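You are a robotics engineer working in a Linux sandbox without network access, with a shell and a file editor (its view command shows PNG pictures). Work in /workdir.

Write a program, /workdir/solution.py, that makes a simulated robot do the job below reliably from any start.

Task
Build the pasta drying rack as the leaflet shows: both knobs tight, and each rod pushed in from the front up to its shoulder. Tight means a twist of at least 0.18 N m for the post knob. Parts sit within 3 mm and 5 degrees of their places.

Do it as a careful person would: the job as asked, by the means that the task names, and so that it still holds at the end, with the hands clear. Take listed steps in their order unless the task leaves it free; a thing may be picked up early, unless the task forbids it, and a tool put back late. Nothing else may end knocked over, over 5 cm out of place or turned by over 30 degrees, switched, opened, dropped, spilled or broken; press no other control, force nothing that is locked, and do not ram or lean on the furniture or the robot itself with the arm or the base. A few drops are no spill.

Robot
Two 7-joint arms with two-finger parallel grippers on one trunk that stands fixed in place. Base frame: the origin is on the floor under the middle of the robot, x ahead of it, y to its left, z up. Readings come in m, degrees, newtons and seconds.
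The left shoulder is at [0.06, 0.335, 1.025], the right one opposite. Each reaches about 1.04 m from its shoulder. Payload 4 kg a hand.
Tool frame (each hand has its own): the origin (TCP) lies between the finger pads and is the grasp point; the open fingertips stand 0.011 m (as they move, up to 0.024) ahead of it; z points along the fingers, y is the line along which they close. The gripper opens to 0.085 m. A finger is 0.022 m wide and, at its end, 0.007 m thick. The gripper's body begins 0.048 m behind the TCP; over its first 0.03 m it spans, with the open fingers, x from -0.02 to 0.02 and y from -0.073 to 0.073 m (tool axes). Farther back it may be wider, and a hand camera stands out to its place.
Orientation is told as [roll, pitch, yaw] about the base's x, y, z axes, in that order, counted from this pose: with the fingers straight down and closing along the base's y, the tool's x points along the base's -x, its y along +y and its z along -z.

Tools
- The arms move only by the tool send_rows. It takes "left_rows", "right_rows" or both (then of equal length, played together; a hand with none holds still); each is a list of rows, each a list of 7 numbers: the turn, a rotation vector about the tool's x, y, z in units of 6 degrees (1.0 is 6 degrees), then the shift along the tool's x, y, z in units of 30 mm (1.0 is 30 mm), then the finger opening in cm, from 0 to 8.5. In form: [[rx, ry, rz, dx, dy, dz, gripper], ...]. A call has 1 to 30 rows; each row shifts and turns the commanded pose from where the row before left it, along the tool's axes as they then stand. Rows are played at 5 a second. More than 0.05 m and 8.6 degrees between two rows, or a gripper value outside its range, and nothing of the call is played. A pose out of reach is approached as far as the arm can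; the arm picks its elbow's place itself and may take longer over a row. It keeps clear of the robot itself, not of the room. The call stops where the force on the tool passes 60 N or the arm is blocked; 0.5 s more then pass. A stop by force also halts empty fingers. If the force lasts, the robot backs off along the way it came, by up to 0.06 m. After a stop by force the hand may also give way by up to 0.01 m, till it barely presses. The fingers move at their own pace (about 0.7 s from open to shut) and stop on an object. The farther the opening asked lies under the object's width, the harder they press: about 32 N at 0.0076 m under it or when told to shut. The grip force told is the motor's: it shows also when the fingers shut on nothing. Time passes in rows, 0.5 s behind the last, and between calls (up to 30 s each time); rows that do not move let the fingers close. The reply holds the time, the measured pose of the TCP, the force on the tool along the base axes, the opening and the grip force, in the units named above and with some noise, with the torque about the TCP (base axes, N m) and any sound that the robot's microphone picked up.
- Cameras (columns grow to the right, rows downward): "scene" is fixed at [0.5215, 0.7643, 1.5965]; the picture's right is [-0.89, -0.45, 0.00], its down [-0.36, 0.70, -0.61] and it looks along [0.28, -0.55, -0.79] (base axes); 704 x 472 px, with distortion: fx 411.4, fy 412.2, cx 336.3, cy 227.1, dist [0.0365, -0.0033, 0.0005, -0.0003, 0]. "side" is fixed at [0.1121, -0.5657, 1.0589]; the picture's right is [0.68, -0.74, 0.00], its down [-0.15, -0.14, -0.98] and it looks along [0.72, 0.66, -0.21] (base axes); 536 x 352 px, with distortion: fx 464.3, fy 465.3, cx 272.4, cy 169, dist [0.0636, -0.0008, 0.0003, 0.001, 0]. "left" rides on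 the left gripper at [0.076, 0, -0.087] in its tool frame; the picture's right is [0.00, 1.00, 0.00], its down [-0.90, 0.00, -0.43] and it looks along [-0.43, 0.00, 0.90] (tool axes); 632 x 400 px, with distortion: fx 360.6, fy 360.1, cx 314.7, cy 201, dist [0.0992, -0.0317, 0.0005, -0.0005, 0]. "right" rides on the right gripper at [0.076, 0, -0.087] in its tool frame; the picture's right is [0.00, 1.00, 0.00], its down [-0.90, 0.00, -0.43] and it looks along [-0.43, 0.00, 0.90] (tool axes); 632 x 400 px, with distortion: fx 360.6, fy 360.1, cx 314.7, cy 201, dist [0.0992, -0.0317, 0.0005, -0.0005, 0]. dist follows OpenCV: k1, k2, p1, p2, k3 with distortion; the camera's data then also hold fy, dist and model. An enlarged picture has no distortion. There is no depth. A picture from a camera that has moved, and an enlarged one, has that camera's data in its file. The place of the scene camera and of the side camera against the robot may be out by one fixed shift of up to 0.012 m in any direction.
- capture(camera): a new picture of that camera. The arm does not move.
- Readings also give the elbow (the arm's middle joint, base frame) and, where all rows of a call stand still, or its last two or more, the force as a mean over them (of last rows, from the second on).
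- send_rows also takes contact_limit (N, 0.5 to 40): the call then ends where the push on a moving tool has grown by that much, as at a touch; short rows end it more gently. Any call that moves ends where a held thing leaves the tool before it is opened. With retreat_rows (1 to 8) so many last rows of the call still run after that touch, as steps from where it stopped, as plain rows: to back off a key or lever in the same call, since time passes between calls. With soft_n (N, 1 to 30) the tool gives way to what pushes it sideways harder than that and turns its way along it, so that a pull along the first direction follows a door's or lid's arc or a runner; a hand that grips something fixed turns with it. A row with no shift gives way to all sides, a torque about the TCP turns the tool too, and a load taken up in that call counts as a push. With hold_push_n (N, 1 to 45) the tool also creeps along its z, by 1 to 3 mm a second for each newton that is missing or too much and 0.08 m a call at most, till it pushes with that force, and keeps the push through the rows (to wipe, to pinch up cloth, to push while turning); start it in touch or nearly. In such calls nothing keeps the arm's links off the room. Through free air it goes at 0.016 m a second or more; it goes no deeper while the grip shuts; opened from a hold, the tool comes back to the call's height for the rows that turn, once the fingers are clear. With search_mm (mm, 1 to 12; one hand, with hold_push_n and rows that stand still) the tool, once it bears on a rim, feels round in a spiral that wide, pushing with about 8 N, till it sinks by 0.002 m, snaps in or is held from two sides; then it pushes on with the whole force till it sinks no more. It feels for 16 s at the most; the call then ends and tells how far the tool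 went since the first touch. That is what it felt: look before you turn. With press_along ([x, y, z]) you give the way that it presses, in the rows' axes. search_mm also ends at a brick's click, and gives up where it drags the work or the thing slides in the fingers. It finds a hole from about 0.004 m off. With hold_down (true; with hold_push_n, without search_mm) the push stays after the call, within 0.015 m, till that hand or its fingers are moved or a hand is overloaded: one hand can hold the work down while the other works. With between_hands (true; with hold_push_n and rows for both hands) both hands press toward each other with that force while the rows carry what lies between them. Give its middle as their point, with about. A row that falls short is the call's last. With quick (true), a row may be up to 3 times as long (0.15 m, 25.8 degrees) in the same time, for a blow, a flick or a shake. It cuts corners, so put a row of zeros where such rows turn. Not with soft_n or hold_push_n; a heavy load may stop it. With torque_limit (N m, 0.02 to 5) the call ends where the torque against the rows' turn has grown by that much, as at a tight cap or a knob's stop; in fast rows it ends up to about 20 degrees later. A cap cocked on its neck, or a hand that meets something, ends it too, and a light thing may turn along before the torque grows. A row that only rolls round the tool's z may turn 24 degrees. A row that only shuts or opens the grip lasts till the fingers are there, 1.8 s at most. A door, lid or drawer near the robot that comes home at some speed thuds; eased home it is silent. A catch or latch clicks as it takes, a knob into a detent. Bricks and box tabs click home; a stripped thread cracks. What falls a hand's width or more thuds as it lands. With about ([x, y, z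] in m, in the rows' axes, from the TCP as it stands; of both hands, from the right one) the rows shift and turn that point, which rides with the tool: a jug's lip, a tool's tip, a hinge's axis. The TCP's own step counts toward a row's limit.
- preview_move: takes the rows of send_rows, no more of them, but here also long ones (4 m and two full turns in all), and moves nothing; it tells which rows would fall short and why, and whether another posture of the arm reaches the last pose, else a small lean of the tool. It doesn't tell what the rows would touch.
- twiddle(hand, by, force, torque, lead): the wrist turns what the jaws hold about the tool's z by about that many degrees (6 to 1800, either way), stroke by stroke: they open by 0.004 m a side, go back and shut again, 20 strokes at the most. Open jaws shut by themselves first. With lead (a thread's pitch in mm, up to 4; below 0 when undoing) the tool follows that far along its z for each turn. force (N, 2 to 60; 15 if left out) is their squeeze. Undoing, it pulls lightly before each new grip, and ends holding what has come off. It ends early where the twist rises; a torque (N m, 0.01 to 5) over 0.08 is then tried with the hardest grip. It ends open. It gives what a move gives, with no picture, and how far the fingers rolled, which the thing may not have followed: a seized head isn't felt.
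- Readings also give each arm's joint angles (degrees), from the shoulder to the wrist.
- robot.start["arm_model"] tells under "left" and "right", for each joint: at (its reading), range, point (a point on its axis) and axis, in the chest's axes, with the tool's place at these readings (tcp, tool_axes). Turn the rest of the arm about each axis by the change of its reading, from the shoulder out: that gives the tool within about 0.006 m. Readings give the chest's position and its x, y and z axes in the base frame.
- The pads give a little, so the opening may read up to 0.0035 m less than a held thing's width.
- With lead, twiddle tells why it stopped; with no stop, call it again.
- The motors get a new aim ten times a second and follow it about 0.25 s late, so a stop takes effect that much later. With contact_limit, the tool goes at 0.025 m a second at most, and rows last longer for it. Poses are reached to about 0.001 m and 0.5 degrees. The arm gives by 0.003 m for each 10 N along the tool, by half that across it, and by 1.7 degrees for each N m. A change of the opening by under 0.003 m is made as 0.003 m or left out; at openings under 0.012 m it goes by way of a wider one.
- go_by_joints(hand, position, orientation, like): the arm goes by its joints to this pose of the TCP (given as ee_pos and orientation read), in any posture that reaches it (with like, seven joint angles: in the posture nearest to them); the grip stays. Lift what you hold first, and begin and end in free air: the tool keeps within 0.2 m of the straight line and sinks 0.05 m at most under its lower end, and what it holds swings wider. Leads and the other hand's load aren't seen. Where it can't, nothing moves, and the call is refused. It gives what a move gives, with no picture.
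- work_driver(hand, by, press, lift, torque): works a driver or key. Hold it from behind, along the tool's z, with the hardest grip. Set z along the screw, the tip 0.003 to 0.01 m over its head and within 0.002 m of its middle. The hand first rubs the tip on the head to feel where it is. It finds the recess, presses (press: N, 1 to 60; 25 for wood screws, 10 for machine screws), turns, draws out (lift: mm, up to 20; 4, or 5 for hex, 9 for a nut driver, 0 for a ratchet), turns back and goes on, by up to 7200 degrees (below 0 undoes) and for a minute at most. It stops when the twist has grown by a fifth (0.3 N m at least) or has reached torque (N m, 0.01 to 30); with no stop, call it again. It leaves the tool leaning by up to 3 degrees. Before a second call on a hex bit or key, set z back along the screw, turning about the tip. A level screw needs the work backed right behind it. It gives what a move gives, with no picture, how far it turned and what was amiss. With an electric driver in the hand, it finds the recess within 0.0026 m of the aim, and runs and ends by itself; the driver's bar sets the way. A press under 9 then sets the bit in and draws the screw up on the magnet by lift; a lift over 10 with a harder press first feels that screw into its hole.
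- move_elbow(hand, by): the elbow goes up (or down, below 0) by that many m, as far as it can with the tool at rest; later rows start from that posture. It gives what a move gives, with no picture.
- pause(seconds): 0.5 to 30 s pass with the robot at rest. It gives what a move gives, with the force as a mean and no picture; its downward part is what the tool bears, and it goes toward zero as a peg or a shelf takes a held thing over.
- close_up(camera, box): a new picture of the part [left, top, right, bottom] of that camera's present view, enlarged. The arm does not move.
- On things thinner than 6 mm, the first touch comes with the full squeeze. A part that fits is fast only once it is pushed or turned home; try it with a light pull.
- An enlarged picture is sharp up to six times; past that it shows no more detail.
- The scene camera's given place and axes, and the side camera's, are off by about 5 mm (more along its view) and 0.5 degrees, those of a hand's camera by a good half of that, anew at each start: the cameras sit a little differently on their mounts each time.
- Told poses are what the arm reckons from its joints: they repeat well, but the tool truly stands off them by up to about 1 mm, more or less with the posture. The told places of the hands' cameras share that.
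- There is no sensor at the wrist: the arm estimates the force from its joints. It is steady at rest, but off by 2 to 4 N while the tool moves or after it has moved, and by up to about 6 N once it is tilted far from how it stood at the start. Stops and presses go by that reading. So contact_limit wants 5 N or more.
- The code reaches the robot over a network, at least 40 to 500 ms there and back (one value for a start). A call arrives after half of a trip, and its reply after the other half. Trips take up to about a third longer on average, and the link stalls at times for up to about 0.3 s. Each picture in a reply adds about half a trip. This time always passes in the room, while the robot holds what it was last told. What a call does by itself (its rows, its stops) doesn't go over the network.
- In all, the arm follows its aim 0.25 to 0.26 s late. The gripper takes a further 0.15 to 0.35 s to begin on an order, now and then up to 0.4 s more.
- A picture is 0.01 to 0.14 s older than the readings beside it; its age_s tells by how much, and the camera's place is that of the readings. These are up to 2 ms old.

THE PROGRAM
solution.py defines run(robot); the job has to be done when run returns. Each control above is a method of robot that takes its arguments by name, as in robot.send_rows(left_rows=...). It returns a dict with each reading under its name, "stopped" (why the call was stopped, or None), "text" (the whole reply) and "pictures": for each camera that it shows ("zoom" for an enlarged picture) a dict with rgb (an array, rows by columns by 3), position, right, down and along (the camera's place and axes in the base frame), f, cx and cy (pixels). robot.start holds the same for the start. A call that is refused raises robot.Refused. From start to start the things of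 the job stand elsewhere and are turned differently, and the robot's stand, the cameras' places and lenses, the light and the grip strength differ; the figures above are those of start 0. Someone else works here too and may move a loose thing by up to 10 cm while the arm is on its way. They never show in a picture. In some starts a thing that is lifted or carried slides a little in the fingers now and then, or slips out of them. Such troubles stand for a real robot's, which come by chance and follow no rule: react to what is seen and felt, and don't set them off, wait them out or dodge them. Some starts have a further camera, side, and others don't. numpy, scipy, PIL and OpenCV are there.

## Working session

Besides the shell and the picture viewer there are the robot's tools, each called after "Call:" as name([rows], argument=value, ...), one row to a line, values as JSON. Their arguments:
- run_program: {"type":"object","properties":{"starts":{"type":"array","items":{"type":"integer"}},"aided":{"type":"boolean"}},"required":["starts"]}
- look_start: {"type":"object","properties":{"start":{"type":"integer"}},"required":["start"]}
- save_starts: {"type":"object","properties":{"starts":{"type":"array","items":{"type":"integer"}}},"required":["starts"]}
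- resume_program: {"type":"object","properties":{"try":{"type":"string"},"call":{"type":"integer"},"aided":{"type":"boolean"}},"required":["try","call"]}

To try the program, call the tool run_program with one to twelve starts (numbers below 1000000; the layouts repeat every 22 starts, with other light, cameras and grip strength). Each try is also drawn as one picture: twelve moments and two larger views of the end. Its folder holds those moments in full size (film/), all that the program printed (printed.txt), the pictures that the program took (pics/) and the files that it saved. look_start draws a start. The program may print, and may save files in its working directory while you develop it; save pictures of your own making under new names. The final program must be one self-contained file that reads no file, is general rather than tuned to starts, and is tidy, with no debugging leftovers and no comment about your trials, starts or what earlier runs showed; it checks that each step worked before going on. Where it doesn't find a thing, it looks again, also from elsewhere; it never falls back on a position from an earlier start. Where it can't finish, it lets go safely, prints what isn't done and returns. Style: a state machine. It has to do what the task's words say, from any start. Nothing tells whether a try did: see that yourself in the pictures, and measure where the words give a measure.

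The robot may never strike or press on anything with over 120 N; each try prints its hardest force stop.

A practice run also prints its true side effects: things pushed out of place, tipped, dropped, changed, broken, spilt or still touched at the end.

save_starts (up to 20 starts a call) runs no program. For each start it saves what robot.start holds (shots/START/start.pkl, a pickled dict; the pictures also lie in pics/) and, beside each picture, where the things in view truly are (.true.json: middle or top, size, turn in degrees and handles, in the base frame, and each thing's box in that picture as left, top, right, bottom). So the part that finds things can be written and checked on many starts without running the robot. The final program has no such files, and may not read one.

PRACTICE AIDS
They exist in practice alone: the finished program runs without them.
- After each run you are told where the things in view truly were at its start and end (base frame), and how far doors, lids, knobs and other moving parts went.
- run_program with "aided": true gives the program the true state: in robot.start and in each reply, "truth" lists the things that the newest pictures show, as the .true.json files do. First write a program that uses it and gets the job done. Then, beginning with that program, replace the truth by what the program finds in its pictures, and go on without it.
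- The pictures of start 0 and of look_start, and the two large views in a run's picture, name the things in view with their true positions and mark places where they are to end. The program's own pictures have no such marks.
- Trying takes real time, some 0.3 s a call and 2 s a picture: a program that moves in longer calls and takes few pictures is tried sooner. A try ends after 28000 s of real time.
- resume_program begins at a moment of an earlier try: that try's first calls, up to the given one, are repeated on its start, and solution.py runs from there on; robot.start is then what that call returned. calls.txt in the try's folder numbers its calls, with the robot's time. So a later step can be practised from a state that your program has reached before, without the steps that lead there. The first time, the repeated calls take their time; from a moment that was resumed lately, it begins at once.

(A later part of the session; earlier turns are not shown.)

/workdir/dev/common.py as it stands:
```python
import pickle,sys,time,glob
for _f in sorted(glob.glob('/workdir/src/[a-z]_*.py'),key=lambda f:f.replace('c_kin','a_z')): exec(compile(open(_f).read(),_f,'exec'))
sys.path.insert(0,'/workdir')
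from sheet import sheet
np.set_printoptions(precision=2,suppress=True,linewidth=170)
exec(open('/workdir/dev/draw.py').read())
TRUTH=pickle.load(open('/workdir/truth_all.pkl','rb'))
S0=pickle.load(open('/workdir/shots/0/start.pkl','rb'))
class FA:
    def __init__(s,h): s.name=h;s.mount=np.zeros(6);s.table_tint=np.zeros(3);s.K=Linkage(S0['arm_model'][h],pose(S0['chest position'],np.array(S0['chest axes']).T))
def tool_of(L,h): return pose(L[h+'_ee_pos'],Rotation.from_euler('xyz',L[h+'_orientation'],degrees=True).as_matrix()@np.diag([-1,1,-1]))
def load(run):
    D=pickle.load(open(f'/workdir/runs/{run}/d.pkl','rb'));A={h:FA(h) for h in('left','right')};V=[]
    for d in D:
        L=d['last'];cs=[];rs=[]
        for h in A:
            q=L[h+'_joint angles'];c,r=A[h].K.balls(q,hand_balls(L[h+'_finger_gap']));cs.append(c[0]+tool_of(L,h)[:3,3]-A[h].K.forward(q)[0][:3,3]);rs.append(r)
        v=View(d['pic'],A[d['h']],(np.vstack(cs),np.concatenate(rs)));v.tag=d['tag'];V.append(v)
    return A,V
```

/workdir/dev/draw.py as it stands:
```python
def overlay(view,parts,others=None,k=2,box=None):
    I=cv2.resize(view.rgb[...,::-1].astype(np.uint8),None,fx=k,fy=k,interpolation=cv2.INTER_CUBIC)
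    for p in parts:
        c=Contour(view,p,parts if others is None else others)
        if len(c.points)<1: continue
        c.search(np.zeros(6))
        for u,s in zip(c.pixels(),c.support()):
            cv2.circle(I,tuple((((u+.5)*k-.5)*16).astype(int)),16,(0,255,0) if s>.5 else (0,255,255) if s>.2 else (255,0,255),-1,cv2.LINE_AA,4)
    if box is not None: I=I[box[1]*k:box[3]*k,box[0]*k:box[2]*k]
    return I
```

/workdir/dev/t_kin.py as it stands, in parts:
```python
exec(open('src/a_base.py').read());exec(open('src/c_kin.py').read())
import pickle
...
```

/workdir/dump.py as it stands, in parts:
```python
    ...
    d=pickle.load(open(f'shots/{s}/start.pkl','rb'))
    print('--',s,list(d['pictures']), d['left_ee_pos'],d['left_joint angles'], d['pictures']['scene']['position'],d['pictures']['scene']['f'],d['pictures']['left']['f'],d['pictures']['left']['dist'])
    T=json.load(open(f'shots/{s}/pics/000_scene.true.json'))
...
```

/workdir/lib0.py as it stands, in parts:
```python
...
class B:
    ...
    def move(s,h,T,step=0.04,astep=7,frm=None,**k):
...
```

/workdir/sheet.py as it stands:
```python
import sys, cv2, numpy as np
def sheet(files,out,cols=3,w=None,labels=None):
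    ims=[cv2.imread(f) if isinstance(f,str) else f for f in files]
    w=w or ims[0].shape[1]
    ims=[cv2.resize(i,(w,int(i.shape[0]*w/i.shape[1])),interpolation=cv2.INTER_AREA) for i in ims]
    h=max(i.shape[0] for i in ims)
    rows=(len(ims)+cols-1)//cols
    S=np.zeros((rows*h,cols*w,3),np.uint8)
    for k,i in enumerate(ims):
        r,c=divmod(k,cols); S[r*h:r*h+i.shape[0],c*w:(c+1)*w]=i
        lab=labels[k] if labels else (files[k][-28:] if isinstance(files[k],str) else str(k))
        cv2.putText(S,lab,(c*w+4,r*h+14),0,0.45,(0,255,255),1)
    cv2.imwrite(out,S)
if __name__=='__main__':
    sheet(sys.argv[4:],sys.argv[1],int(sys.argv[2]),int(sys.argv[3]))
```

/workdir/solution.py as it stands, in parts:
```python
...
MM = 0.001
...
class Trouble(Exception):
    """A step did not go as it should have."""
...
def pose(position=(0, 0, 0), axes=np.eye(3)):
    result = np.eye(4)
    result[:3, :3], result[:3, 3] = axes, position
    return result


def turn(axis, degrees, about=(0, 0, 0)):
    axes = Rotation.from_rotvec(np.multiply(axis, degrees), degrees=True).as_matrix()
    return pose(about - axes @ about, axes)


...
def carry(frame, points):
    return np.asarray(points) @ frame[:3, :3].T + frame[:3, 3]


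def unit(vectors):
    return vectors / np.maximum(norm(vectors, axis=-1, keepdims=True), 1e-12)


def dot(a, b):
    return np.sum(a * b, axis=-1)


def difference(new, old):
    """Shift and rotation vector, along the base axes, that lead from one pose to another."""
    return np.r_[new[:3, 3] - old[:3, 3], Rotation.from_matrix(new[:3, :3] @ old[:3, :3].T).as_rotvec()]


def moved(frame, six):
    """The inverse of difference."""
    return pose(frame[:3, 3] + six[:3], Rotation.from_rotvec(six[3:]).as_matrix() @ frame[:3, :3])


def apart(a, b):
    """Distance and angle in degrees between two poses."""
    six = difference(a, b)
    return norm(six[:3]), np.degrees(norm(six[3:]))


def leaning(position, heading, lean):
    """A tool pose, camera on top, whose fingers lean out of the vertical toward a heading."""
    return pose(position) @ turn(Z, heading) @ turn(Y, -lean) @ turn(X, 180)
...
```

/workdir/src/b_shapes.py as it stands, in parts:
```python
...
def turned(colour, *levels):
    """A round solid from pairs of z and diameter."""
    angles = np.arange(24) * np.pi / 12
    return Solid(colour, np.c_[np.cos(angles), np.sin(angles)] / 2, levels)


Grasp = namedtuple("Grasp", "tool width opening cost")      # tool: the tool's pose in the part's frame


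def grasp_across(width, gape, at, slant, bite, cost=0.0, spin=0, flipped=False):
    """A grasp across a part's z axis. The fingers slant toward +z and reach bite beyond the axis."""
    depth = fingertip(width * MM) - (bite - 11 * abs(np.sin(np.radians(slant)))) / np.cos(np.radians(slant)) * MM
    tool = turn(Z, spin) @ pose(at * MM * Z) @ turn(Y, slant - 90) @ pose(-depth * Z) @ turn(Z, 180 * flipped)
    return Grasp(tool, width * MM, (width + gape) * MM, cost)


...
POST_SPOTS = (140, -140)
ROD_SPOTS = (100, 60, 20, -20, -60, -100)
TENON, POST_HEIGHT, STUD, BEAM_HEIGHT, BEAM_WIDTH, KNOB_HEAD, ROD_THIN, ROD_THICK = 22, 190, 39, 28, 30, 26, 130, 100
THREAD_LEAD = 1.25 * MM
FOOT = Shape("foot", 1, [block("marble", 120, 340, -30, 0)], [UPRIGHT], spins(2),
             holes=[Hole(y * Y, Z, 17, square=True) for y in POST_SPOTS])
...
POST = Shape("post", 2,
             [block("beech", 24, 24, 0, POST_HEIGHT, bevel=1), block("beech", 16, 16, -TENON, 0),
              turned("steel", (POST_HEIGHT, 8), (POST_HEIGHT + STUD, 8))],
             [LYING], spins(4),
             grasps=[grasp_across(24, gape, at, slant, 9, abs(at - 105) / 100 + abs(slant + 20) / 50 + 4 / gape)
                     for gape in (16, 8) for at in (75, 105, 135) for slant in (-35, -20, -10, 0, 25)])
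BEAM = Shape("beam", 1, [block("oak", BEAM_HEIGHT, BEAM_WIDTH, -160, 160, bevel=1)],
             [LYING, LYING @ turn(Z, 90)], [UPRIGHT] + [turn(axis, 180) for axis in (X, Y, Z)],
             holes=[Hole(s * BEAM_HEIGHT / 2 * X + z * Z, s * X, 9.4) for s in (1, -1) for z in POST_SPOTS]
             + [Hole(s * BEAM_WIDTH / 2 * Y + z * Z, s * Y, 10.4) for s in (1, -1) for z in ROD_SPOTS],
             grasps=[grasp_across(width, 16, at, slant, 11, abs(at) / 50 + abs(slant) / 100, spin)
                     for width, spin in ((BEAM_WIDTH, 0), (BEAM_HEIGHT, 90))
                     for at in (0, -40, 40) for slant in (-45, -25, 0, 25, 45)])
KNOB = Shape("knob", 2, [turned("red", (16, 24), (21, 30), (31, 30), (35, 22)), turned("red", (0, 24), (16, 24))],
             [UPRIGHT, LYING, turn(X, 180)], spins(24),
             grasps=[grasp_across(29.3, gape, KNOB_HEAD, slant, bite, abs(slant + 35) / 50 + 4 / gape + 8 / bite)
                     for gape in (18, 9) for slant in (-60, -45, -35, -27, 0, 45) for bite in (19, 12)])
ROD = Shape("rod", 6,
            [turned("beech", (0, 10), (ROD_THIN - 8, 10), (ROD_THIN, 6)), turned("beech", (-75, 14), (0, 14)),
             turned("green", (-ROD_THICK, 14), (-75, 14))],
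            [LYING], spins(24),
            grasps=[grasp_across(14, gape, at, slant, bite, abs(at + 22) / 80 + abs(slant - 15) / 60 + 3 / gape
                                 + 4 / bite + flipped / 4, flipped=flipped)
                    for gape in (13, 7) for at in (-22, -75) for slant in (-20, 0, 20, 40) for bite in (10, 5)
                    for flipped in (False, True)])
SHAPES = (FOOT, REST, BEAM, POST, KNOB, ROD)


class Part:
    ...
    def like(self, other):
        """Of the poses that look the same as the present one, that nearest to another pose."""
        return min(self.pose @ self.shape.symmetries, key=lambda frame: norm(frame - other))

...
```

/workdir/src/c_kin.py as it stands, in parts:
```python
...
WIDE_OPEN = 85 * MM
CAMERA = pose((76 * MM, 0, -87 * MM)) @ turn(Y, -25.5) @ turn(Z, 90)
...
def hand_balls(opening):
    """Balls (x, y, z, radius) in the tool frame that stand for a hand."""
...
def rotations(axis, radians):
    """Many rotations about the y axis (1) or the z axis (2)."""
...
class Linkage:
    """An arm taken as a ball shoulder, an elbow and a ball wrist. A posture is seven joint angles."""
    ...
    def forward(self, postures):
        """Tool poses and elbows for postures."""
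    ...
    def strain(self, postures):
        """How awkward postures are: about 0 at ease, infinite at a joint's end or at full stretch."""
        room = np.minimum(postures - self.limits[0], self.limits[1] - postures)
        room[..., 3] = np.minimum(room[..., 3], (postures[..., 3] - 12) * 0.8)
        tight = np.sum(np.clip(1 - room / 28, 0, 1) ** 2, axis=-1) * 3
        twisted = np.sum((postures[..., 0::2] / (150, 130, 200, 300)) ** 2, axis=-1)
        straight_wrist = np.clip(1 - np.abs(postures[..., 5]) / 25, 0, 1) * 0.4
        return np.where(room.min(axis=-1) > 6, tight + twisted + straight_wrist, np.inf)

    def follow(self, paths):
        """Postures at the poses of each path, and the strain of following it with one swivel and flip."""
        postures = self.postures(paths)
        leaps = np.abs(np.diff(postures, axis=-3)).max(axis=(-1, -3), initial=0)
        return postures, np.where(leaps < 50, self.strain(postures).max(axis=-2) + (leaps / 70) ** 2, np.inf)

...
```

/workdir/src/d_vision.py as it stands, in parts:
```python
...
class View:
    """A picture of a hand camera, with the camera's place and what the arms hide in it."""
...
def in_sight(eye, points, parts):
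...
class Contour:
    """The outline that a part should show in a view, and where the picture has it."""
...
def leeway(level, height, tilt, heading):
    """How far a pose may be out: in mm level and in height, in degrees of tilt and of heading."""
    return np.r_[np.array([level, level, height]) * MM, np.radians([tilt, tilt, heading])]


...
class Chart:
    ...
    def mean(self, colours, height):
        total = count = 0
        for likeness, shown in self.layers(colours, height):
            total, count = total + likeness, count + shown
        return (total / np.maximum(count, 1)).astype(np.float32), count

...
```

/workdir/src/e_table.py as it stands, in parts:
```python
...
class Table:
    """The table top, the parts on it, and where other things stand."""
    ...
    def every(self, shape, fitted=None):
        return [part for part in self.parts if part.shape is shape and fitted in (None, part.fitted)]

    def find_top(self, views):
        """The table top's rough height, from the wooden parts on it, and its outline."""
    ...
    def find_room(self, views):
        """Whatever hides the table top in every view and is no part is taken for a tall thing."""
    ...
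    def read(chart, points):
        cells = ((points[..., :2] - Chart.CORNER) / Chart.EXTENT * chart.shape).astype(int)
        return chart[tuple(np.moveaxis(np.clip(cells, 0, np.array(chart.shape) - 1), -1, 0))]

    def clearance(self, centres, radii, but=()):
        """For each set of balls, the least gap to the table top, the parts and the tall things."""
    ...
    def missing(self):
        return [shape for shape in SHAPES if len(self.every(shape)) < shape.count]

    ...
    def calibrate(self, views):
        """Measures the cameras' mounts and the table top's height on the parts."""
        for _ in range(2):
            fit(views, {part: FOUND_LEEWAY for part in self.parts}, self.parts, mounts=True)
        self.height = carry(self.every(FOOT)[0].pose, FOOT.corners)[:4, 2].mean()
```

View /workdir/v/a.png

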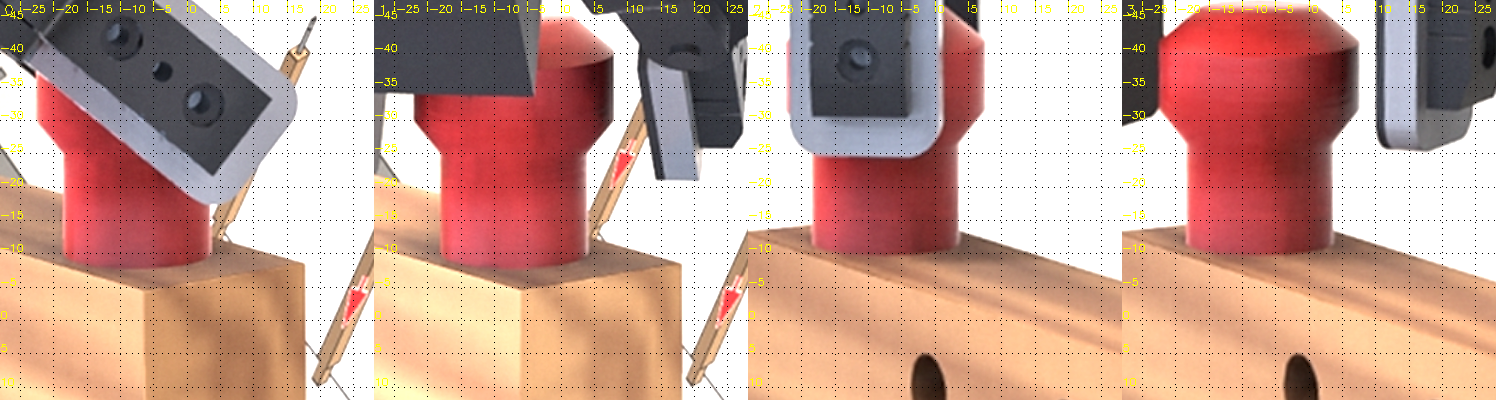

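```bash
cd /workdir && python3 - <<'E'
s=open('src/b_shapes.py').read()
s=s.replace('''[turned("red", (16, 24), (21, 30), (31, 30), (35, 22)), turned("red", (0, 24), (16, 24))]''','''
             [turned("red", (15.7, 21.7), (21, 30), (30, 30), (35, 17)), turned("red", (0, 21.7), (15.7, 21.7))]''').replace('"knob", 2, \n','"knob", 2,\n')
s=s.replace('-160, 160, bevel=1)','-160, 160)').replace('POST_HEIGHT, bevel=1)','POST_HEIGHT, bevel=0.8)')
s=s.replace('30, 26, 130','30, 25.5, 130').replace('for at in (0, -40, 40)','for at in (0, -55, 55)')
s=s.replace('''Grasp = namedtuple("Grasp", "tool width opening cost")      # tool: the tool's pose in the part's frame''','''# tool is the tool's pose in the part's frame; a grasp that is not final only serves to move the part.
Grasp = namedtuple("Grasp", "tool width opening cost final")''')
s=s.replace('spin=0, flipped=False):','spin=0, flipped=False, final=True):').replace('(width + gape) * MM, cost)','(width + gape) * MM, cost, final)')
s=s.replace('''                    for flipped in (False, True)])''','''                    for flipped in (False, True)]
            + [grasp_across(10, 9, at, slant, 5, 2 + at / 100, flipped=flipped, final=False)
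               for at in (20, 50, 80, 110) for slant in (-20, 0, 20) for flipped in (False, True)])''')
open('src/b_shapes.py','w').write(s)
s=open('src/c_kin.py').read()
s=s.replace("np.sum((postures[..., 0::2] / (150, 130, 200, 300)) ** 2, axis=-1)","np.sum(((postures[..., 0::2] + (0, 10, 0, 0)) / (150, 110, 200, 300)) ** 2, axis=-1)")
open('src/c_kin.py','w').write(s)
E
mv src/c_kin.py src/b_kin.py; mv src/b_shapes.py src/c_shapes.py
cat > src/f_motion.py <<'E'
# ---------------------------------------------------------------- moving

FINGERS_DOWN = np.diag([-1.0, 1.0, -1.0])

# One of several tool paths that were offered to an arm, with its postures along it.
Way = namedtuple("Way", "cost index path postures")


def gap_between(balls, others):
    """For each set of balls, the least gap to the other balls."""
    (centres, radii), (other_centres, other_radii) = balls, others
    other_centres = other_centres.reshape(-1, 3)
    squares = dot(centres, centres)[..., None] + dot(other_centres, other_centres) - 2 * centres @ other_centres.T
    gaps = np.sqrt(np.maximum(squares, 0)) - np.resize(other_radii, len(other_centres))
    return (gaps.min(axis=-1) - radii).min(axis=-1)


def backed(tool, distance):
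    return tool @ pose(-distance * Z)


class Arm:
    """One arm with its gripper and camera. Both arms share the dict of readings."""

    def __init__(self, name, robot, readings, table):
        self.name, self.robot, self.readings, self.table = name, robot, readings, table
        chest = pose(readings["chest position"], np.transpose(readings["chest axes"]))
        self.linkage = Linkage(readings["arm_model"][name], chest)
        self.other = None
        self.aim, self.opening = self.tool, min(self.gap, WIDE_OPEN)     # as last commanded
        self.load = self.grip = None                                     # the held part, and its pose in the tool
        self.mount, self.table_tint = np.zeros(6), np.zeros(3)           # of the camera
        self.parking = leaning(self.linkage.shoulder + (0.44, 0.14 * self.linkage.side, 0.09), 0, 15)

    @property
    def tool(self):
        axes = Rotation.from_euler("xyz", self.readings[self.name + "_orientation"], degrees=True).as_matrix()
        return pose(self.readings[self.name + "_ee_pos"], axes @ FINGERS_DOWN)

    @property
    def posture(self):
        return np.array(self.readings[self.name + "_joint angles"], float)

    @property
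    def gap(self):
        return self.readings[self.name + "_finger_gap"]

    def body(self, opening=None):
        """The balls of the hand and its load in the tool frame."""
        balls = hand_balls(self.gap if opening is None else opening)
        if self.load:
            load = self.load.shape.balls
            balls = np.vstack([balls, np.c_[carry(self.grip, load[:, :3]), load[:, 3]]])
        return balls

    def balls(self, body=None):
        """The balls of the arm as it stands."""
        centres, radii = self.linkage.balls(self.posture, self.body() if body is None else body)
        return centres[0] + (self.tool - self.linkage.forward(self.posture)[0])[:3, 3], radii

    # -- single calls

    def call(self, control, **arguments):
        try:
            reply = getattr(self.robot, control)(**arguments)
        except self.robot.Refused as refusal:
            raise Trouble(f"{control} was refused: {refusal}") from None
        self.readings.update(reply)
        for arm in (self, self.other):
            if arm.load and arm.gap < 4 * MM:
                lost, arm.load, arm.aim = arm.load, None, arm.tool
                self.table.parts.remove(lost)
                raise Trouble(f"the {lost.shape.name} has slipped out of the {arm.name} hand")
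            if arm.load:
                arm.load.pose = arm.tool @ arm.grip
        return reply

    def play(self, rows, end, **guards):
        """Sends rows that lead to the pose end. Tells whether the tool got there."""
        for first in range(0, len(rows), 30):
            reply = self.call("send_rows", **{self.name + "_rows": rows[first:first + 30]}, **guards)
            if reply["stopped"] or "out of reach" in reply["text"] or "search_mm" in guards:
                self.aim = self.tool
                return False
        self.aim = end
        return True

    def row(self, step=np.eye(4)):
        degrees = Rotation.from_matrix(step[:3, :3]).as_rotvec(degrees=True)
        return np.r_[degrees / 6, step[:3, 3] / 0.03, self.opening * 100].tolist()

    def slide(self, *targets, pace=20 * MM, degrees=7.6, **guards):
        """Moves the tool in straight lines, at most pace and degrees to a row."""
        rows, last = [], self.aim
        for target in targets:
            start, (distance, angle) = last, apart(target, last)
            count = int(max(distance / pace, angle / degrees)) + 1
            for share in np.arange(1, count + 1) / count:
                following = moved(start, share * difference(target, start))
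                rows.append(self.row(inv(last) @ following))
                last = following
        return self.play(rows, last, **guards)

    def feel(self, target, limit=8):
        """Moves slowly, and stops at a touch."""
        return self.slide(target, pace=5 * MM, contact_limit=limit)

    def creep(self, target, point):
        """Like feel, but makes up for how far a point of the tool frame lags behind its aim."""
        return self.feel(pose(carry(self.aim, point) - carry(self.tool, point)) @ target)

    def fingers(self, opening):
        if opening != self.opening:
            self.opening = opening
            self.play([self.row()], self.aim)

    def hold(self, part):
        self.load, self.grip = part, inv(self.tool) @ part.pose

    def let_go(self, opening):
        self.load = None
        self.fingers(opening)

    def picture(self):
        arms = [arm.balls(hand_balls(arm.gap)) for arm in (self, self.other)]
        picture = self.call("capture", camera=self.name)["pictures"][self.name]
        return View(picture, self, [np.concatenate(column) for column in zip(*arms)])

    # -- planning

    def ways(self, paths, body, costs=0.0, but=(), margin=1.5 * MM, avoid=None, haste=0.0):
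        """Yields, the easiest first, the tool paths that the arm can follow without touching anything."""
        paths = np.asarray(paths)
        lowest = (paths[..., 2, :3] @ body[:, :3].T + paths[..., 2, 3:] - body[:, 3]).min(axis=(1, 2))
        span = norm(paths[..., :3, 3] - self.linkage.lengths[2] * paths[..., :3, 2] - self.linkage.shoulder, axis=-1)
        hopeful = np.flatnonzero((lowest > self.table.height) & (span.max(axis=1) < self.linkage.lengths[:2].sum()))
        postures, strain = self.linkage.follow(paths[hopeful])
        strain += np.broadcast_to(costs, len(paths))[hopeful, None]
        strain += haste * np.abs(postures[:, 0] - self.posture).max(axis=-1) / 100
        for k in np.argsort(strain.min(axis=1)):
            for s in np.argsort(strain[k])[[0, 4]]:
                if np.isfinite(strain[k, s]):
                    balls = self.linkage.balls(postures[k, :, s], body)
                    if self.table.clearance(*balls, but).min() > margin and (
                            avoid is None or gap_between(balls, avoid).min() > margin + 5 * MM):
                        yield Way(strain[k, s], hopeful[k], paths[hopeful[k]], postures[k, :, s])
                        break

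    def best_way(self, *arguments, **options):
        return next(self.ways(*arguments, **options), None)

    def easiest(self, tool, near):
        """The posture for a tool pose that is easiest and not far from another one, or None."""
        postures = self.linkage.postures(tool)
        costs = self.linkage.strain(postures) + np.abs(postures - near).max(axis=-1) / 400
        return postures[costs.argmin()] if np.isfinite(costs.min()) else None

    def room(self, postures, offsets=0.0):
        """For each posture the gap to the nearest thing. A load has to stay over the table."""
        centres, radii = self.linkage.balls(postures, self.body())
        centres = centres + offsets
        gaps = np.minimum(self.table.clearance(centres, radii, [self.load]),
                          gap_between((centres, radii), self.other.balls()))
        gaps = np.minimum(gaps, (centres[:, :-5, 0] - radii[:-5]).min(axis=1) - self.linkage.shoulder[0])
        if self.load:
            middles = self.linkage.forward(postures)[0] @ self.grip @ np.r_[self.load.shape.middle, 1]
            gaps = np.minimum(gaps, np.maximum(0.02 + self.table.read(self.table.inside, middles) / 8, 5 * MM))
        return gaps

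    def route(self, goal):
        """Postures through which the arm gets to the goal posture, clear of everything; None if there are none."""
        start, nodes = self.posture, []
        slack = (self.tool - self.linkage.forward(start)[0])[:3, 3]
        for end in (start, goal, (start + goal) / 2):
            tool = self.linkage.forward(end)[0]
            nodes += [self.easiest(pose((ahead, 0, up)) @ tool, end)
                      for ahead in (0, -0.09, 0.06) for up in (0.06, 0.16, 0.3)]
        nodes = [start, goal] + [node for node in nodes + [self.easiest(self.parking, start)] if node is not None]
        margins = np.full(len(nodes), 20 * MM)
        margins[:2] = np.minimum(margins[:2], np.r_[self.room([start], slack), self.room([goal])] - 3 * MM)
        queue, reached = [(0.0, 0.0, [0])], set()
        while queue:
            _, length, chain = heapq.heappop(queue)
            if chain[-1] in reached:
                continue
            if len(chain) > 1:
                a, b = chain[-2:]
                shares = np.linspace(0, 1, int(np.abs(nodes[b] - nodes[a]).max() / 2.5) + 3)[:, None]
                gaps = self.room(nodes[a] + shares * (nodes[b] - nodes[a]), ((1 - shares) * slack * (a == 0))[:, None])
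                if np.any(gaps < np.interp(shares[:, 0], (0, 1), margins[[a, b]])):
                    continue
            if chain[-1] == 1:
                return [nodes[k] for k in chain]
            reached.add(chain[-1])
            for k in set(range(len(nodes))) - reached:
                longer = length + norm(nodes[k] - nodes[chain[-1]]) + 20
                heapq.heappush(queue, (longer + norm(nodes[k] - goal), longer, chain + [k]))
        return None

    def legs(self, start, end):
        """The ends of the legs of a move by the joints, each so short that the tool strays little."""
        line = np.linspace(start, end, 9)
        points = self.linkage.forward(line)[0][:, :3, 3]
        stray = norm(points - np.linspace(points[0], points[-1], 9), axis=1).max()
        if stray < 0.1 and points[:, 2].min() > points[[0, -1], 2].min() - 0.02:
            return [end]
        return self.legs(start, line[4]) + self.legs(line[4], end)

    # -- whole moves

    def travel(self, tool, posture=None):
        """Goes to a tool pose by the joints, round whatever is in the way."""
        posture = self.easiest(tool, self.posture) if posture is None else posture
        if posture is None:
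            raise Trouble(f"the {self.name} arm does not reach that far")
        route = self.route(posture)
        if route is None and not self.other.load and self.other.park():
            route = self.route(posture)
        if route is None:
            raise Trouble(f"the {self.name} arm finds no free way")
        legs = [leg for start, end in zip(route, route[1:]) for leg in self.legs(start, end)]
        for leg in legs:
            target = self.linkage.forward(leg)[0]
            axes = target[:3, :3] @ FINGERS_DOWN
            yaw, pitch = np.arctan2(axes[1, 0], axes[0, 0]), np.arctan2(-axes[2, 0], norm(axes[:2, 0]))
            rolled = (rotations(2, yaw) @ rotations(1, pitch)).T @ axes
            reply = self.call("go_by_joints", hand=self.name, position=target[:3, 3].tolist(), like=leg.tolist(),
                              orientation=np.degrees([np.arctan2(rolled[2, 1], rolled[1, 1]), pitch, yaw]).tolist())
            self.aim = self.tool
            if reply["stopped"]:
                raise Trouble(f"the {self.name} arm was stopped on its way: {reply['stopped']}")

    def park(self):
        """Goes out of the way. Tells whether it had to move."""
        if apart(self.tool, self.parking)[0] < 0.01:
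            return False
        self.travel(self.parking)
        return True

    def begin(self, way):
        """Goes to the start of a way, after the other arm, if idle, has made room for all of it."""
        if not self.other.load and gap_between(self.sweep(way), self.other.balls()).min() < 25 * MM:
            self.other.park()
        self.travel(way.path[0], way.postures[0])

    def sweep(self, way):
        return self.linkage.balls(way.postures, self.body())

    def look_at(self, points, subjects, distance, elevation, count=1, avoid=None, unlike=()):
        """Pictures, from different sides, in which nothing but the subjects hides the points."""
        points = np.atleast_2d(points)
        grid = np.array(list(itertools.product(range(-135, 136, 15), (10, 22, 35, 50, 65, 80, 95), (1, 1.3, 1.7),
                                               (0, -50, 50))))
        cameras = np.tile(np.eye(4), (len(grid), 1, 1))
        angles = grid[:, [0, 1, 3]] + (0, 90, -90)
        cameras[:, :3, :3] = Rotation.from_euler("ZYZ", angles, degrees=True).as_matrix()
        sights = cameras[:, :3, 2]
        cameras[:, :3, 3] = points.mean(axis=0) - distance * grid[:, 2:3] * (sights - 0.12 * cameras[:, :3, 1])
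        local = (points - cameras[:, None, :3, 3]) @ cameras[:, :3, :3]
        framed = np.all(np.abs(local[..., :2] / local[..., 2:] + (0, 0.14)) < (0.72, 0.33), axis=(1, 2))
        costs = ((grid[:, 1] - elevation) / 30) ** 2 + 2 * (grid[:, 2] - 1) + np.abs(grid[:, 3]) / 200 + 3 * ~framed
        blockers = [part for part in self.table.parts if part not in subjects]
        centres, radii = self.other.balls(hand_balls(self.other.gap))
        views = list(unlike)
        for _ in range(count):
            alike = sum(5 * np.clip(sights @ view.pose[:3, 2], 0, 1) ** 4 for view in views)
            for way in self.ways((cameras @ inv(CAMERA))[:, None], hand_balls(WIDE_OPEN), costs + alike, haste=0.5,
                                 margin=25 * MM, avoid=self.other.balls() if avoid is None else avoid):
                eye = cameras[way.index, :3, 3]
                rays = np.linspace(points, eye, 30)[3:].reshape(1, -1, 3), np.zeros(1)
                if gap_between(rays, (centres, radii))[0] > 6 * MM and in_sight(eye, points, blockers).mean() > 0.6:
                    self.travel(way.path[0], way.postures[0])
                    self.fingers(WIDE_OPEN)
                    views.append(self.picture())
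                    break
        return views[len(unlike):]
E
cat > src/g_seats.py <<'E'
# ---------------------------------------------------------------- the places of the parts

HOVER = 12 * MM                                 # gap at which a part is lined up with its place
HELD_LEEWAY = leeway(5, 5, 2.5, 2.5)
FITTED_LEEWAY = {FOOT: leeway(2.5, 1, 0.15, 0.7), POST: leeway(2, 2, 1, 3), BEAM: leeway(3, 2, 1, 1),
                 KNOB: leeway(2, 3, 1, 1), ROD: leeway(3, 2, 1, 1)}


class Seat:
    """The place of one part in the rack, and the way into it."""

    shape = depth = None                        # depth: how far the part goes in
    out = Z                                     # the way out, in the part's frame
    leads = np.zeros((1, 3))                    # the points of the part that go in first
    viewing = 0.22, 30                          # distance and elevation from which to watch
    tolerance = 2.5 * MM, 4.5

    def __init__(self, name, foot, under=(), spot=0):
        self.name, self.foot, self.under, self.spot = name, foot, under, spot * MM
        self.part, self.done = None, False

    def bases(self):
        """The parts that take this one."""
        return [seat.part for seat in self.under] or [self.foot]

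    def place(self):
        raise NotImplementedError

    def short_of(self, home, distance):
        """The pose home, drawn out by that much."""
        return pose(distance * self.place()[:3, :3] @ self.out) @ home

    def courses(self):
        """The part's possible ways in, each a list of poses, and what speaks against each."""
        homes = self.place() @ self.shape.symmetries
        steps = np.linspace(self.depth + HOVER + 30 * MM, 0, 4)
        return np.stack([self.short_of(homes, step) for step in steps], axis=1), np.zeros(len(homes))

    def way(self, arm, tool_in_part, opening, part, **options):
        """The best way in, and away again, for an arm that holds the part like this."""
        courses, costs = self.courses()
        paths = courses @ tool_in_part
        paths = np.concatenate([paths, backed(paths[:, -1:], 20 * MM), backed(paths[:, -1:], 50 * MM)], axis=1)
        return arm.best_way(paths, hand_balls(opening), costs, but=[part], **options)

    def marks(self):
        """The points to watch while the part hovers."""
        return np.vstack([carry(self.short_of(self.place(), self.depth + gap), self.leads) for gap in (MM, HOVER)])

    def errors(self, part):
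        """How far the part has still to go in, how far it is off the line, and by what angle."""
        place = self.place()
        frame, out = part.like(place), place[:3, :3] @ self.out
        offset = frame[:3, 3] - place[:3, 3]
        angle = apart(frame, place)[1] if self.shape is BEAM else np.degrees(norm(frame[:3, 2] - place[:3, 2]))
        return offset @ out, norm(np.cross(offset, out)), angle

    def is_home(self, part):
        short, aside, angle = self.errors(part)
        return max(abs(short), aside) < self.tolerance[0] and angle < self.tolerance[1]

    def enter(self, arm, tool_at):
        """Brings the part up to the mouth of its place. tool_at gives the tool's pose that far short of home."""
        lead = carry(arm.grip, self.leads).mean(axis=0)
        arm.feel(tool_at(self.depth + 7 * MM))
        for gap in (4, 2):
            arm.creep(tool_at(self.depth + gap * MM), lead)
        return lead


class PostSeat(Seat):
    shape, depth, leads = POST, TENON * MM, np.array([-TENON * MM * Z])

    def place(self):
        return self.foot.pose @ pose(self.spot * Y)

    def drive(self, arm, tool_at, glance):
        lead = self.enter(arm, tool_at)
        arm.creep(tool_at(0), lead)
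        if self.errors(arm.load)[0] > self.depth - 5 * MM:
            arm.play([arm.row()] * 3, None, hold_push_n=8, search_mm=3, press_along=(-arm.tool[2, :3]).tolist())
        if self.errors(arm.load)[0] > self.depth / 2:
            raise Trouble("the post stands on the rim of its socket")


class BeamSeat(Seat):
    shape, depth, out, viewing = BEAM, STUD * MM, X, (0.3, 30)
    leads = np.array([(-BEAM_HEIGHT / 2, 0, z) for z in POST_SPOTS]) * MM

    def place(self):
        """The beam's frame has x up, y to the back and z to the left."""
        tips = np.array([carry(post.pose, (POST_HEIGHT + STUD) * MM * Z) for post in self.bases()])
        left = unit((tips[0] - tips[1]) * (1, 1, 0))
        left *= np.sign(left @ self.foot.pose[:3, 1])
        middle = tips.mean(axis=0) - (STUD - BEAM_HEIGHT / 2) * MM * Z
        return pose(middle, np.column_stack([Z, np.cross(left, Z), left]))

    def drive(self, arm, tool_at, glance):
        lead = self.enter(arm, tool_at)
        arm.creep(tool_at(self.depth - 11 * MM), lead)
        short, _, angle = glance()
        if short + np.radians(angle) * POST_SPOTS[0] * MM > self.depth - 4 * MM:
            raise Trouble("the beam is not on both studs")
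        arm.feel(pose((self.errors(arm.load)[0] - MM) * -Z) @ arm.aim)


class KnobSeat(Seat):
    shape, depth, viewing = KNOB, (STUD - BEAM_HEIGHT) * MM, (0.2, 18)
    ARCS = (120, 90, 60, 40)                    # degrees of one stroke
    BORE = 3.5 * MM                             # the knob drops this far over the stud before its thread begins

    def place(self):
        return self.bases()[0].pose @ pose((POST_HEIGHT + BEAM_HEIGHT) * MM * Z)

    def courses(self):
        """Down onto the stud, and then through one clockwise stroke."""
        starts = pose(self.short_of(self.place(), self.depth / 2)[:3, 3]) @ self.shape.symmetries
        courses = [np.stack([pose(50 * MM * Z) @ starts] + [starts @ turn(Z, -a) for a in np.linspace(0, arc, 7)], 1)
                   for arc in self.ARCS]
        return np.concatenate(courses), np.repeat(150 / np.array(self.ARCS), len(starts))

    def drive(self, arm, tool_at, glance):
        lead = self.enter(arm, tool_at)
        arm.creep(tool_at(self.depth - self.BORE - 1.2 * MM), lead)
        short, aside, angle = glance()
        if short > self.depth - 1.5 * MM or aside > 2.5 * MM or angle > 8:
            raise Trouble("the knob is not over the stud")


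class RodSeat(Seat):
    shape, depth, out, leads, viewing = ROD, ROD_THIN * MM, -Z, np.array([ROD_THIN * MM * Z]), (0.24, 35)
    tolerance = 2 * MM, 4.5

    def place(self):
        return self.bases()[0].pose @ pose((0, -BEAM_WIDTH / 2 * MM, self.spot)) @ turn(X, -90)

    def marks(self):
        return carry(self.place(), np.outer((-2, -12, -70), Z) * MM)

    def drive(self, arm, tool_at, glance):
        """The rack tips under less force than the arm can feel, so the pictures must show the rod going in."""
        lead = self.enter(arm, tool_at)
        for short in (self.depth - 18 * MM, self.depth - 50 * MM, 30 * MM):
            if not arm.creep(tool_at(short), lead) or glance()[0] > short + 8 * MM:
                raise Trouble("the rod does not go into its hole")
        arm.feel(tool_at(-2.5 * MM))
        arm.slide(tool_at(-1 * MM))


def seats_of(foot):
    """The places in the leaflet's order. Of two posts or knobs, the farther one comes first."""
    spots = sorted(POST_SPOTS, key=lambda spot: -carry(foot.pose, spot * MM * Y)[:2] @ (1, -0.7))
    sides = ["left" if spot > 0 else "right" for spot in spots]
    posts = [PostSeat(f"{side} post", foot, spot=spot) for side, spot in zip(sides, spots)]
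    beam = BeamSeat("beam", foot, posts)
    knobs = [KnobSeat(f"{side} knob", foot, [post, beam]) for side, post in zip(sides, posts)]
    return posts + [beam] + knobs + [RodSeat(f"rod {k + 1}", foot, [beam], z) for k, z in enumerate(ROD_SPOTS)]
E
cat > src/h_job.py <<'E'
# ---------------------------------------------------------------- the job

# A way for an arm to take hold of a part.
Take = namedtuple("Take", "cost arm grasp way")

# Tool poses from which each hand looks over the table: ahead of and outward from its shoulder, heading, lean.
LOOKOUTS = ((0.44, -0.16, -25, 20), (0.66, -0.16, -10, 38), (0.66, 0.16, 10, 35), (0.44, 0.16, 0, 25))
MORE_LOOKOUTS = ((0.36, -0.05, 15, 25), (0.54, -0.3, -50, 30), (0.7, 0.0, 0, 50), (0.56, 0.08, 45, 30))


class Job:
    """The state machine. Each state is a method that returns the next one."""

    PATIENCE = 7                                # troubles with one step before the job is given up

    def __init__(self, robot):
        readings = dict(robot.start)
        self.table = Table(min(readings["left_ee_pos"][2], readings["right_ee_pos"][2]) - 0.1)
        self.arms = left, right = [Arm(name, robot, readings, self.table) for name in ("left", "right")]
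        left.other, right.other = right, left
        self.seats = []
        self.seat = self.arm = self.grasp = self.way = self.home = None
        self.troubles = 0

    def run(self):
        state = self.survey
        while state:
            try:
                state = state()
            except Trouble as trouble:
                print(f"{self.seat.name if self.seat else 'start'}: {trouble}")
                self.troubles += 1
                state = self.recover if self.troubles <= self.PATIENCE else self.finish

    # -- states

    def survey(self):
        """Finds the table and the parts, and measures how the cameras sit on the hands."""
        views = self.look_around(LOOKOUTS)
        self.table.parts.clear()
        self.table.find_top(views)
        views = self.find_missing(views)
        self.table.find_room(views)
        foot = self.table.every(FOOT)[0]
        for arm in self.arms:
            views += arm.look_at(foot.middle, [foot], 0.3, 45, count=3)
            arm.park()
        self.table.calibrate(views)
        foot.pose = foot.like(turn(Z, np.degrees(np.arctan2(foot.middle[1], foot.middle[0])) / 2))
        self.seats = seats_of(foot)
        return self.choose

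    def choose(self):
        seat = next((seat for seat in self.seats if not seat.done), None)
        if seat is not self.seat:
            self.seat, self.troubles = seat, 0
        if seat is None:
            return self.finish
        return self.verify if seat.part else self.pick

    def pick(self):
        """Takes a part for the seat from the table, after a look at it from close by."""
        parts = sorted(self.table.every(self.seat.shape, fitted=False),
                       key=lambda part: norm(part.middle - self.seat.place()[:3, 3]))
        for seat, part in itertools.product((self.seat, None), parts):
            take = self.best_take(part, seat)
            if take:
                break
        else:
            raise Trouble(f"the fingers cannot get round any {self.seat.shape.name}")
        arm = take.arm
        arm.begin(take.way)
        arm.fingers(WIDE_OPEN)
        before = part.pose
        self.refresh([arm.picture()], part)
        distance, angle = apart(part.pose, before)
        if distance > 4 * MM or angle > 3:
            return self.pick
        self.close_on(part, take, part.pose @ inv(before) @ take.way.path)
        arm.slide(pose(12 * MM * Z) @ arm.aim, pace=4 * MM)
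        arm.slide(pose(50 * MM * Z) @ arm.aim)
        return self.bring

    def bring(self):
        """Carries the part to just short of its place, if the hand can put it in as it holds it."""
        arm, seat = self.arm, self.seat
        self.way = seat.way(arm, inv(arm.grip), self.grasp.opening, arm.load, haste=0.2)
        if self.way is None:
            return self.regrasp
        arm.begin(self.way)
        self.home = inv(seat.place()) @ seat.short_of(self.way.path[0] @ arm.grip, -seat.errors(arm.load)[0])
        self.home[:3, 3] = 0
        arm.feel(self.tool_at(seat.depth + HOVER))
        return self.line_up

    def regrasp(self):
        """Hands the part over, or lays it down, so that it can be taken in a way that serves."""
        if self.arm.load.shape is BEAM and self.hand_over():
            return self.bring
        self.put_down(self.seat)
        return self.pick

    def line_up(self):
        """Measures the hovering part against its place."""
        arm, seat, part = self.arm, self.seat, self.arm.load
        views = arm.other.look_at(seat.marks(), [part] + seat.bases(), *seat.viewing, count=2,
                                  avoid=arm.sweep(self.way))
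        if not views:
            raise Trouble("the other hand finds no place to watch from")
        self.measure_load(views + [arm.picture()], seat.bases())
        distance, angle = apart(self.tool_at(seat.depth + HOVER), arm.tool)
        return self.insert if distance < 6 * MM and angle < 3 else self.bring

    def insert(self):
        arm, seat, part = self.arm, self.seat, self.arm.load
        try:
            seat.drive(arm, self.tool_at, self.glance)
        except Trouble:
            if arm.load:
                arm.slide(seat.short_of(arm.aim, seat.depth + HOVER - seat.errors(part)[0]), pace=5 * MM)
            raise
        seat.part, part.fitted = part, True
        if seat.shape is KNOB:
            arm.load = None
            self.screw(720)
        else:
            arm.let_go(self.grasp.opening)
        arm.slide(backed(arm.aim, 50 * MM), pace=10 * MM)
        return self.verify

    def verify(self):
        """Looks whether the part sits in its place."""
        seat, part = self.seat, self.seat.part
        views = [arm.picture() for arm in self.arms]
        self.measure(views, [part] + seat.bases())
        part.pose = part.like(seat.place())
        if seat.shape is KNOB and not self.tight:
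            return self.tighten
        if not seat.is_home(part):
            raise Trouble("it is not home")
        seat.done, self.tight = True, False
        return self.choose

    tight = False

    def tighten(self):
        seat, knob = self.seat, self.seat.part
        takes = [Take(way.cost + grasp.cost, arm, grasp, way) for arm in self.arms for grasp in KNOB.grasps[:8:2]
                 for way in [seat.way(arm, grasp.tool, grasp.opening, knob)] if way]
        if not takes:
            raise Trouble("no hand reaches the knob")
        _, self.arm, self.grasp, self.way = min(takes, key=lambda take: take.cost)
        self.arm.begin(self.way)
        self.arm.fingers(self.grasp.opening)
        start = self.way.path[1] @ inv(self.grasp.tool)
        if not self.arm.feel(pose(knob.pose[:3, 3], start[:3, :3]) @ self.grasp.tool):
            raise Trouble("the fingers met something beside the knob")
        self.tight = self.screw(min(900, max(seat.errors(knob)[0], 0) / THREAD_LEAD * 360 + 500))
        self.arm.slide(backed(self.arm.aim, 50 * MM), pace=10 * MM)
        return self.verify

    def recover(self):
        if self.arm and self.arm.load:
            return self.bring
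        for arm in self.arms:
            arm.park()
        if not self.seats:
            return self.survey
        self.refresh(self.look_around(LOOKOUTS))
        return self.choose

    def finish(self):
        for arm in self.arms:
            try:
                arm.park()
            except Trouble as trouble:
                print(trouble)
        undone = [seat.name for seat in self.seats if not seat.done]
        print("Not done: " + ", ".join(undone) if undone or not self.seats else "The rack is built.")

    # -- looking

    def look_around(self, lookouts):
        views = []
        for arm in self.arms:
            side = arm.linkage.side
            for ahead, outward, heading, lean in lookouts:
                arm.travel(leaning(arm.linkage.shoulder + (ahead, side * outward, 0.1), side * heading, lean))
                arm.fingers(WIDE_OPEN)
                views.append(arm.picture())
        return views

    def find_missing(self, views):
        self.table.find_missing(views)
        if self.table.missing():
            views = views + self.look_around(MORE_LOOKOUTS)
            self.table.find_missing(views, raised=(0, 15, 30))
        if self.table.missing():
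            raise Trouble("not found: " + ", ".join(shape.name for shape in self.table.missing()))
        return views

    def refresh(self, views, wanted=None):
        """Brings the loose parts up to date with the views, and looks for those that are gone."""
        table = self.table
        loose = [part for part in table.parts if not part.fitted and part.shape is not FOOT and (
            part is wanted or sum(len(Contour(view, part, table.parts).points) for view in views) > 25)]
        support = fit(views, {part: LYING_LEEWAY for part in loose}, table.parts)
        gone = [part for part in loose if support[part] < SEEN - 0.15]
        for part in gone:
            table.parts.remove(part)
        if wanted in gone:
            raise Trouble(f"the {wanted.shape.name} is no longer where it was")
        if wanted is None:
            self.find_missing(views)

    def measure(self, views, parts, held=None):
        leeways = {part: HELD_LEEWAY if part is held else FITTED_LEEWAY[part.shape] for part in parts}
        before = [part.pose for part in parts]
        support = fit(views, leeways, self.table.parts)
        worst = min(parts, key=support.get)
        if support[worst] < SEEN - 0.15:
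            for part, frame in zip(parts, before):
                part.pose = frame
            raise Trouble(f"the {worst.shape.name} is not seen where it should be")

    def measure_load(self, views, bases=()):
        self.measure(views, [self.arm.load, *bases], self.arm.load)
        self.arm.hold(self.arm.load)

    def glance(self):
        """The errors of the held part as both cameras show it now; what is believed stays as it is."""
        parts = [self.arm.load] + self.seat.bases()
        views = [arm.picture() for arm in self.arms]
        before = [part.pose for part in parts]
        self.measure(views, parts, self.arm.load)
        errors = self.seat.errors(self.arm.load)
        for part, frame in zip(parts, before):
            part.pose = frame
        return errors

    # -- handling

    def tool_at(self, short):
        """The tool's pose with the held part that far short of home."""
        return self.seat.short_of(self.seat.place() @ self.home, short) @ inv(self.arm.grip)

    def best_take(self, part, seat, arms=None, avoid=None, endings=None):
        """The easiest way to take a part from above (or, with avoid, from a hand) so that it can go to the seat."""
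        best, endings = None, {} if endings is None else endings
        grasps = sorted(enumerate(part.shape.grasps), key=lambda pair: pair[1].cost)
        for (k, grasp), arm in itertools.product(grasps, arms or self.arms):
            if best and best.cost < grasp.cost + 0.3 or seat and not grasp.final:
                continue
            tools = part.pose @ part.shape.symmetries @ grasp.tool
            across = tools[:, :3, 1]
            away = -tools[:, :3, 2] if avoid else unit(Z - across[:, 2:] * across)
            paths = np.repeat(tools[:, None], 4, axis=1)
            paths[..., :3, 3] += np.array([75, 35, 15, 0])[:, None] * MM * away[:, None]
            way = arm.best_way(paths, hand_balls(grasp.opening), 0 if avoid else 4 * np.abs(across[:, 2]), avoid=avoid)
            if way and seat and (arm, k) not in endings:
                ending = seat.way(arm, grasp.tool, grasp.opening, part)
                endings[arm, k] = ending.cost if ending else np.inf
            cost = grasp.cost + way.cost + (endings[arm, k] if seat else 0) if way else np.inf
            if cost < (best.cost if best else np.inf):
                best = Take(cost, arm, grasp, way)
        return best

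    def close_on(self, part, take, path):
        """Follows the path to a part and grips it."""
        arm, grasp = take.arm, take.grasp
        arm.fingers(grasp.opening)
        arm.slide(path[1])
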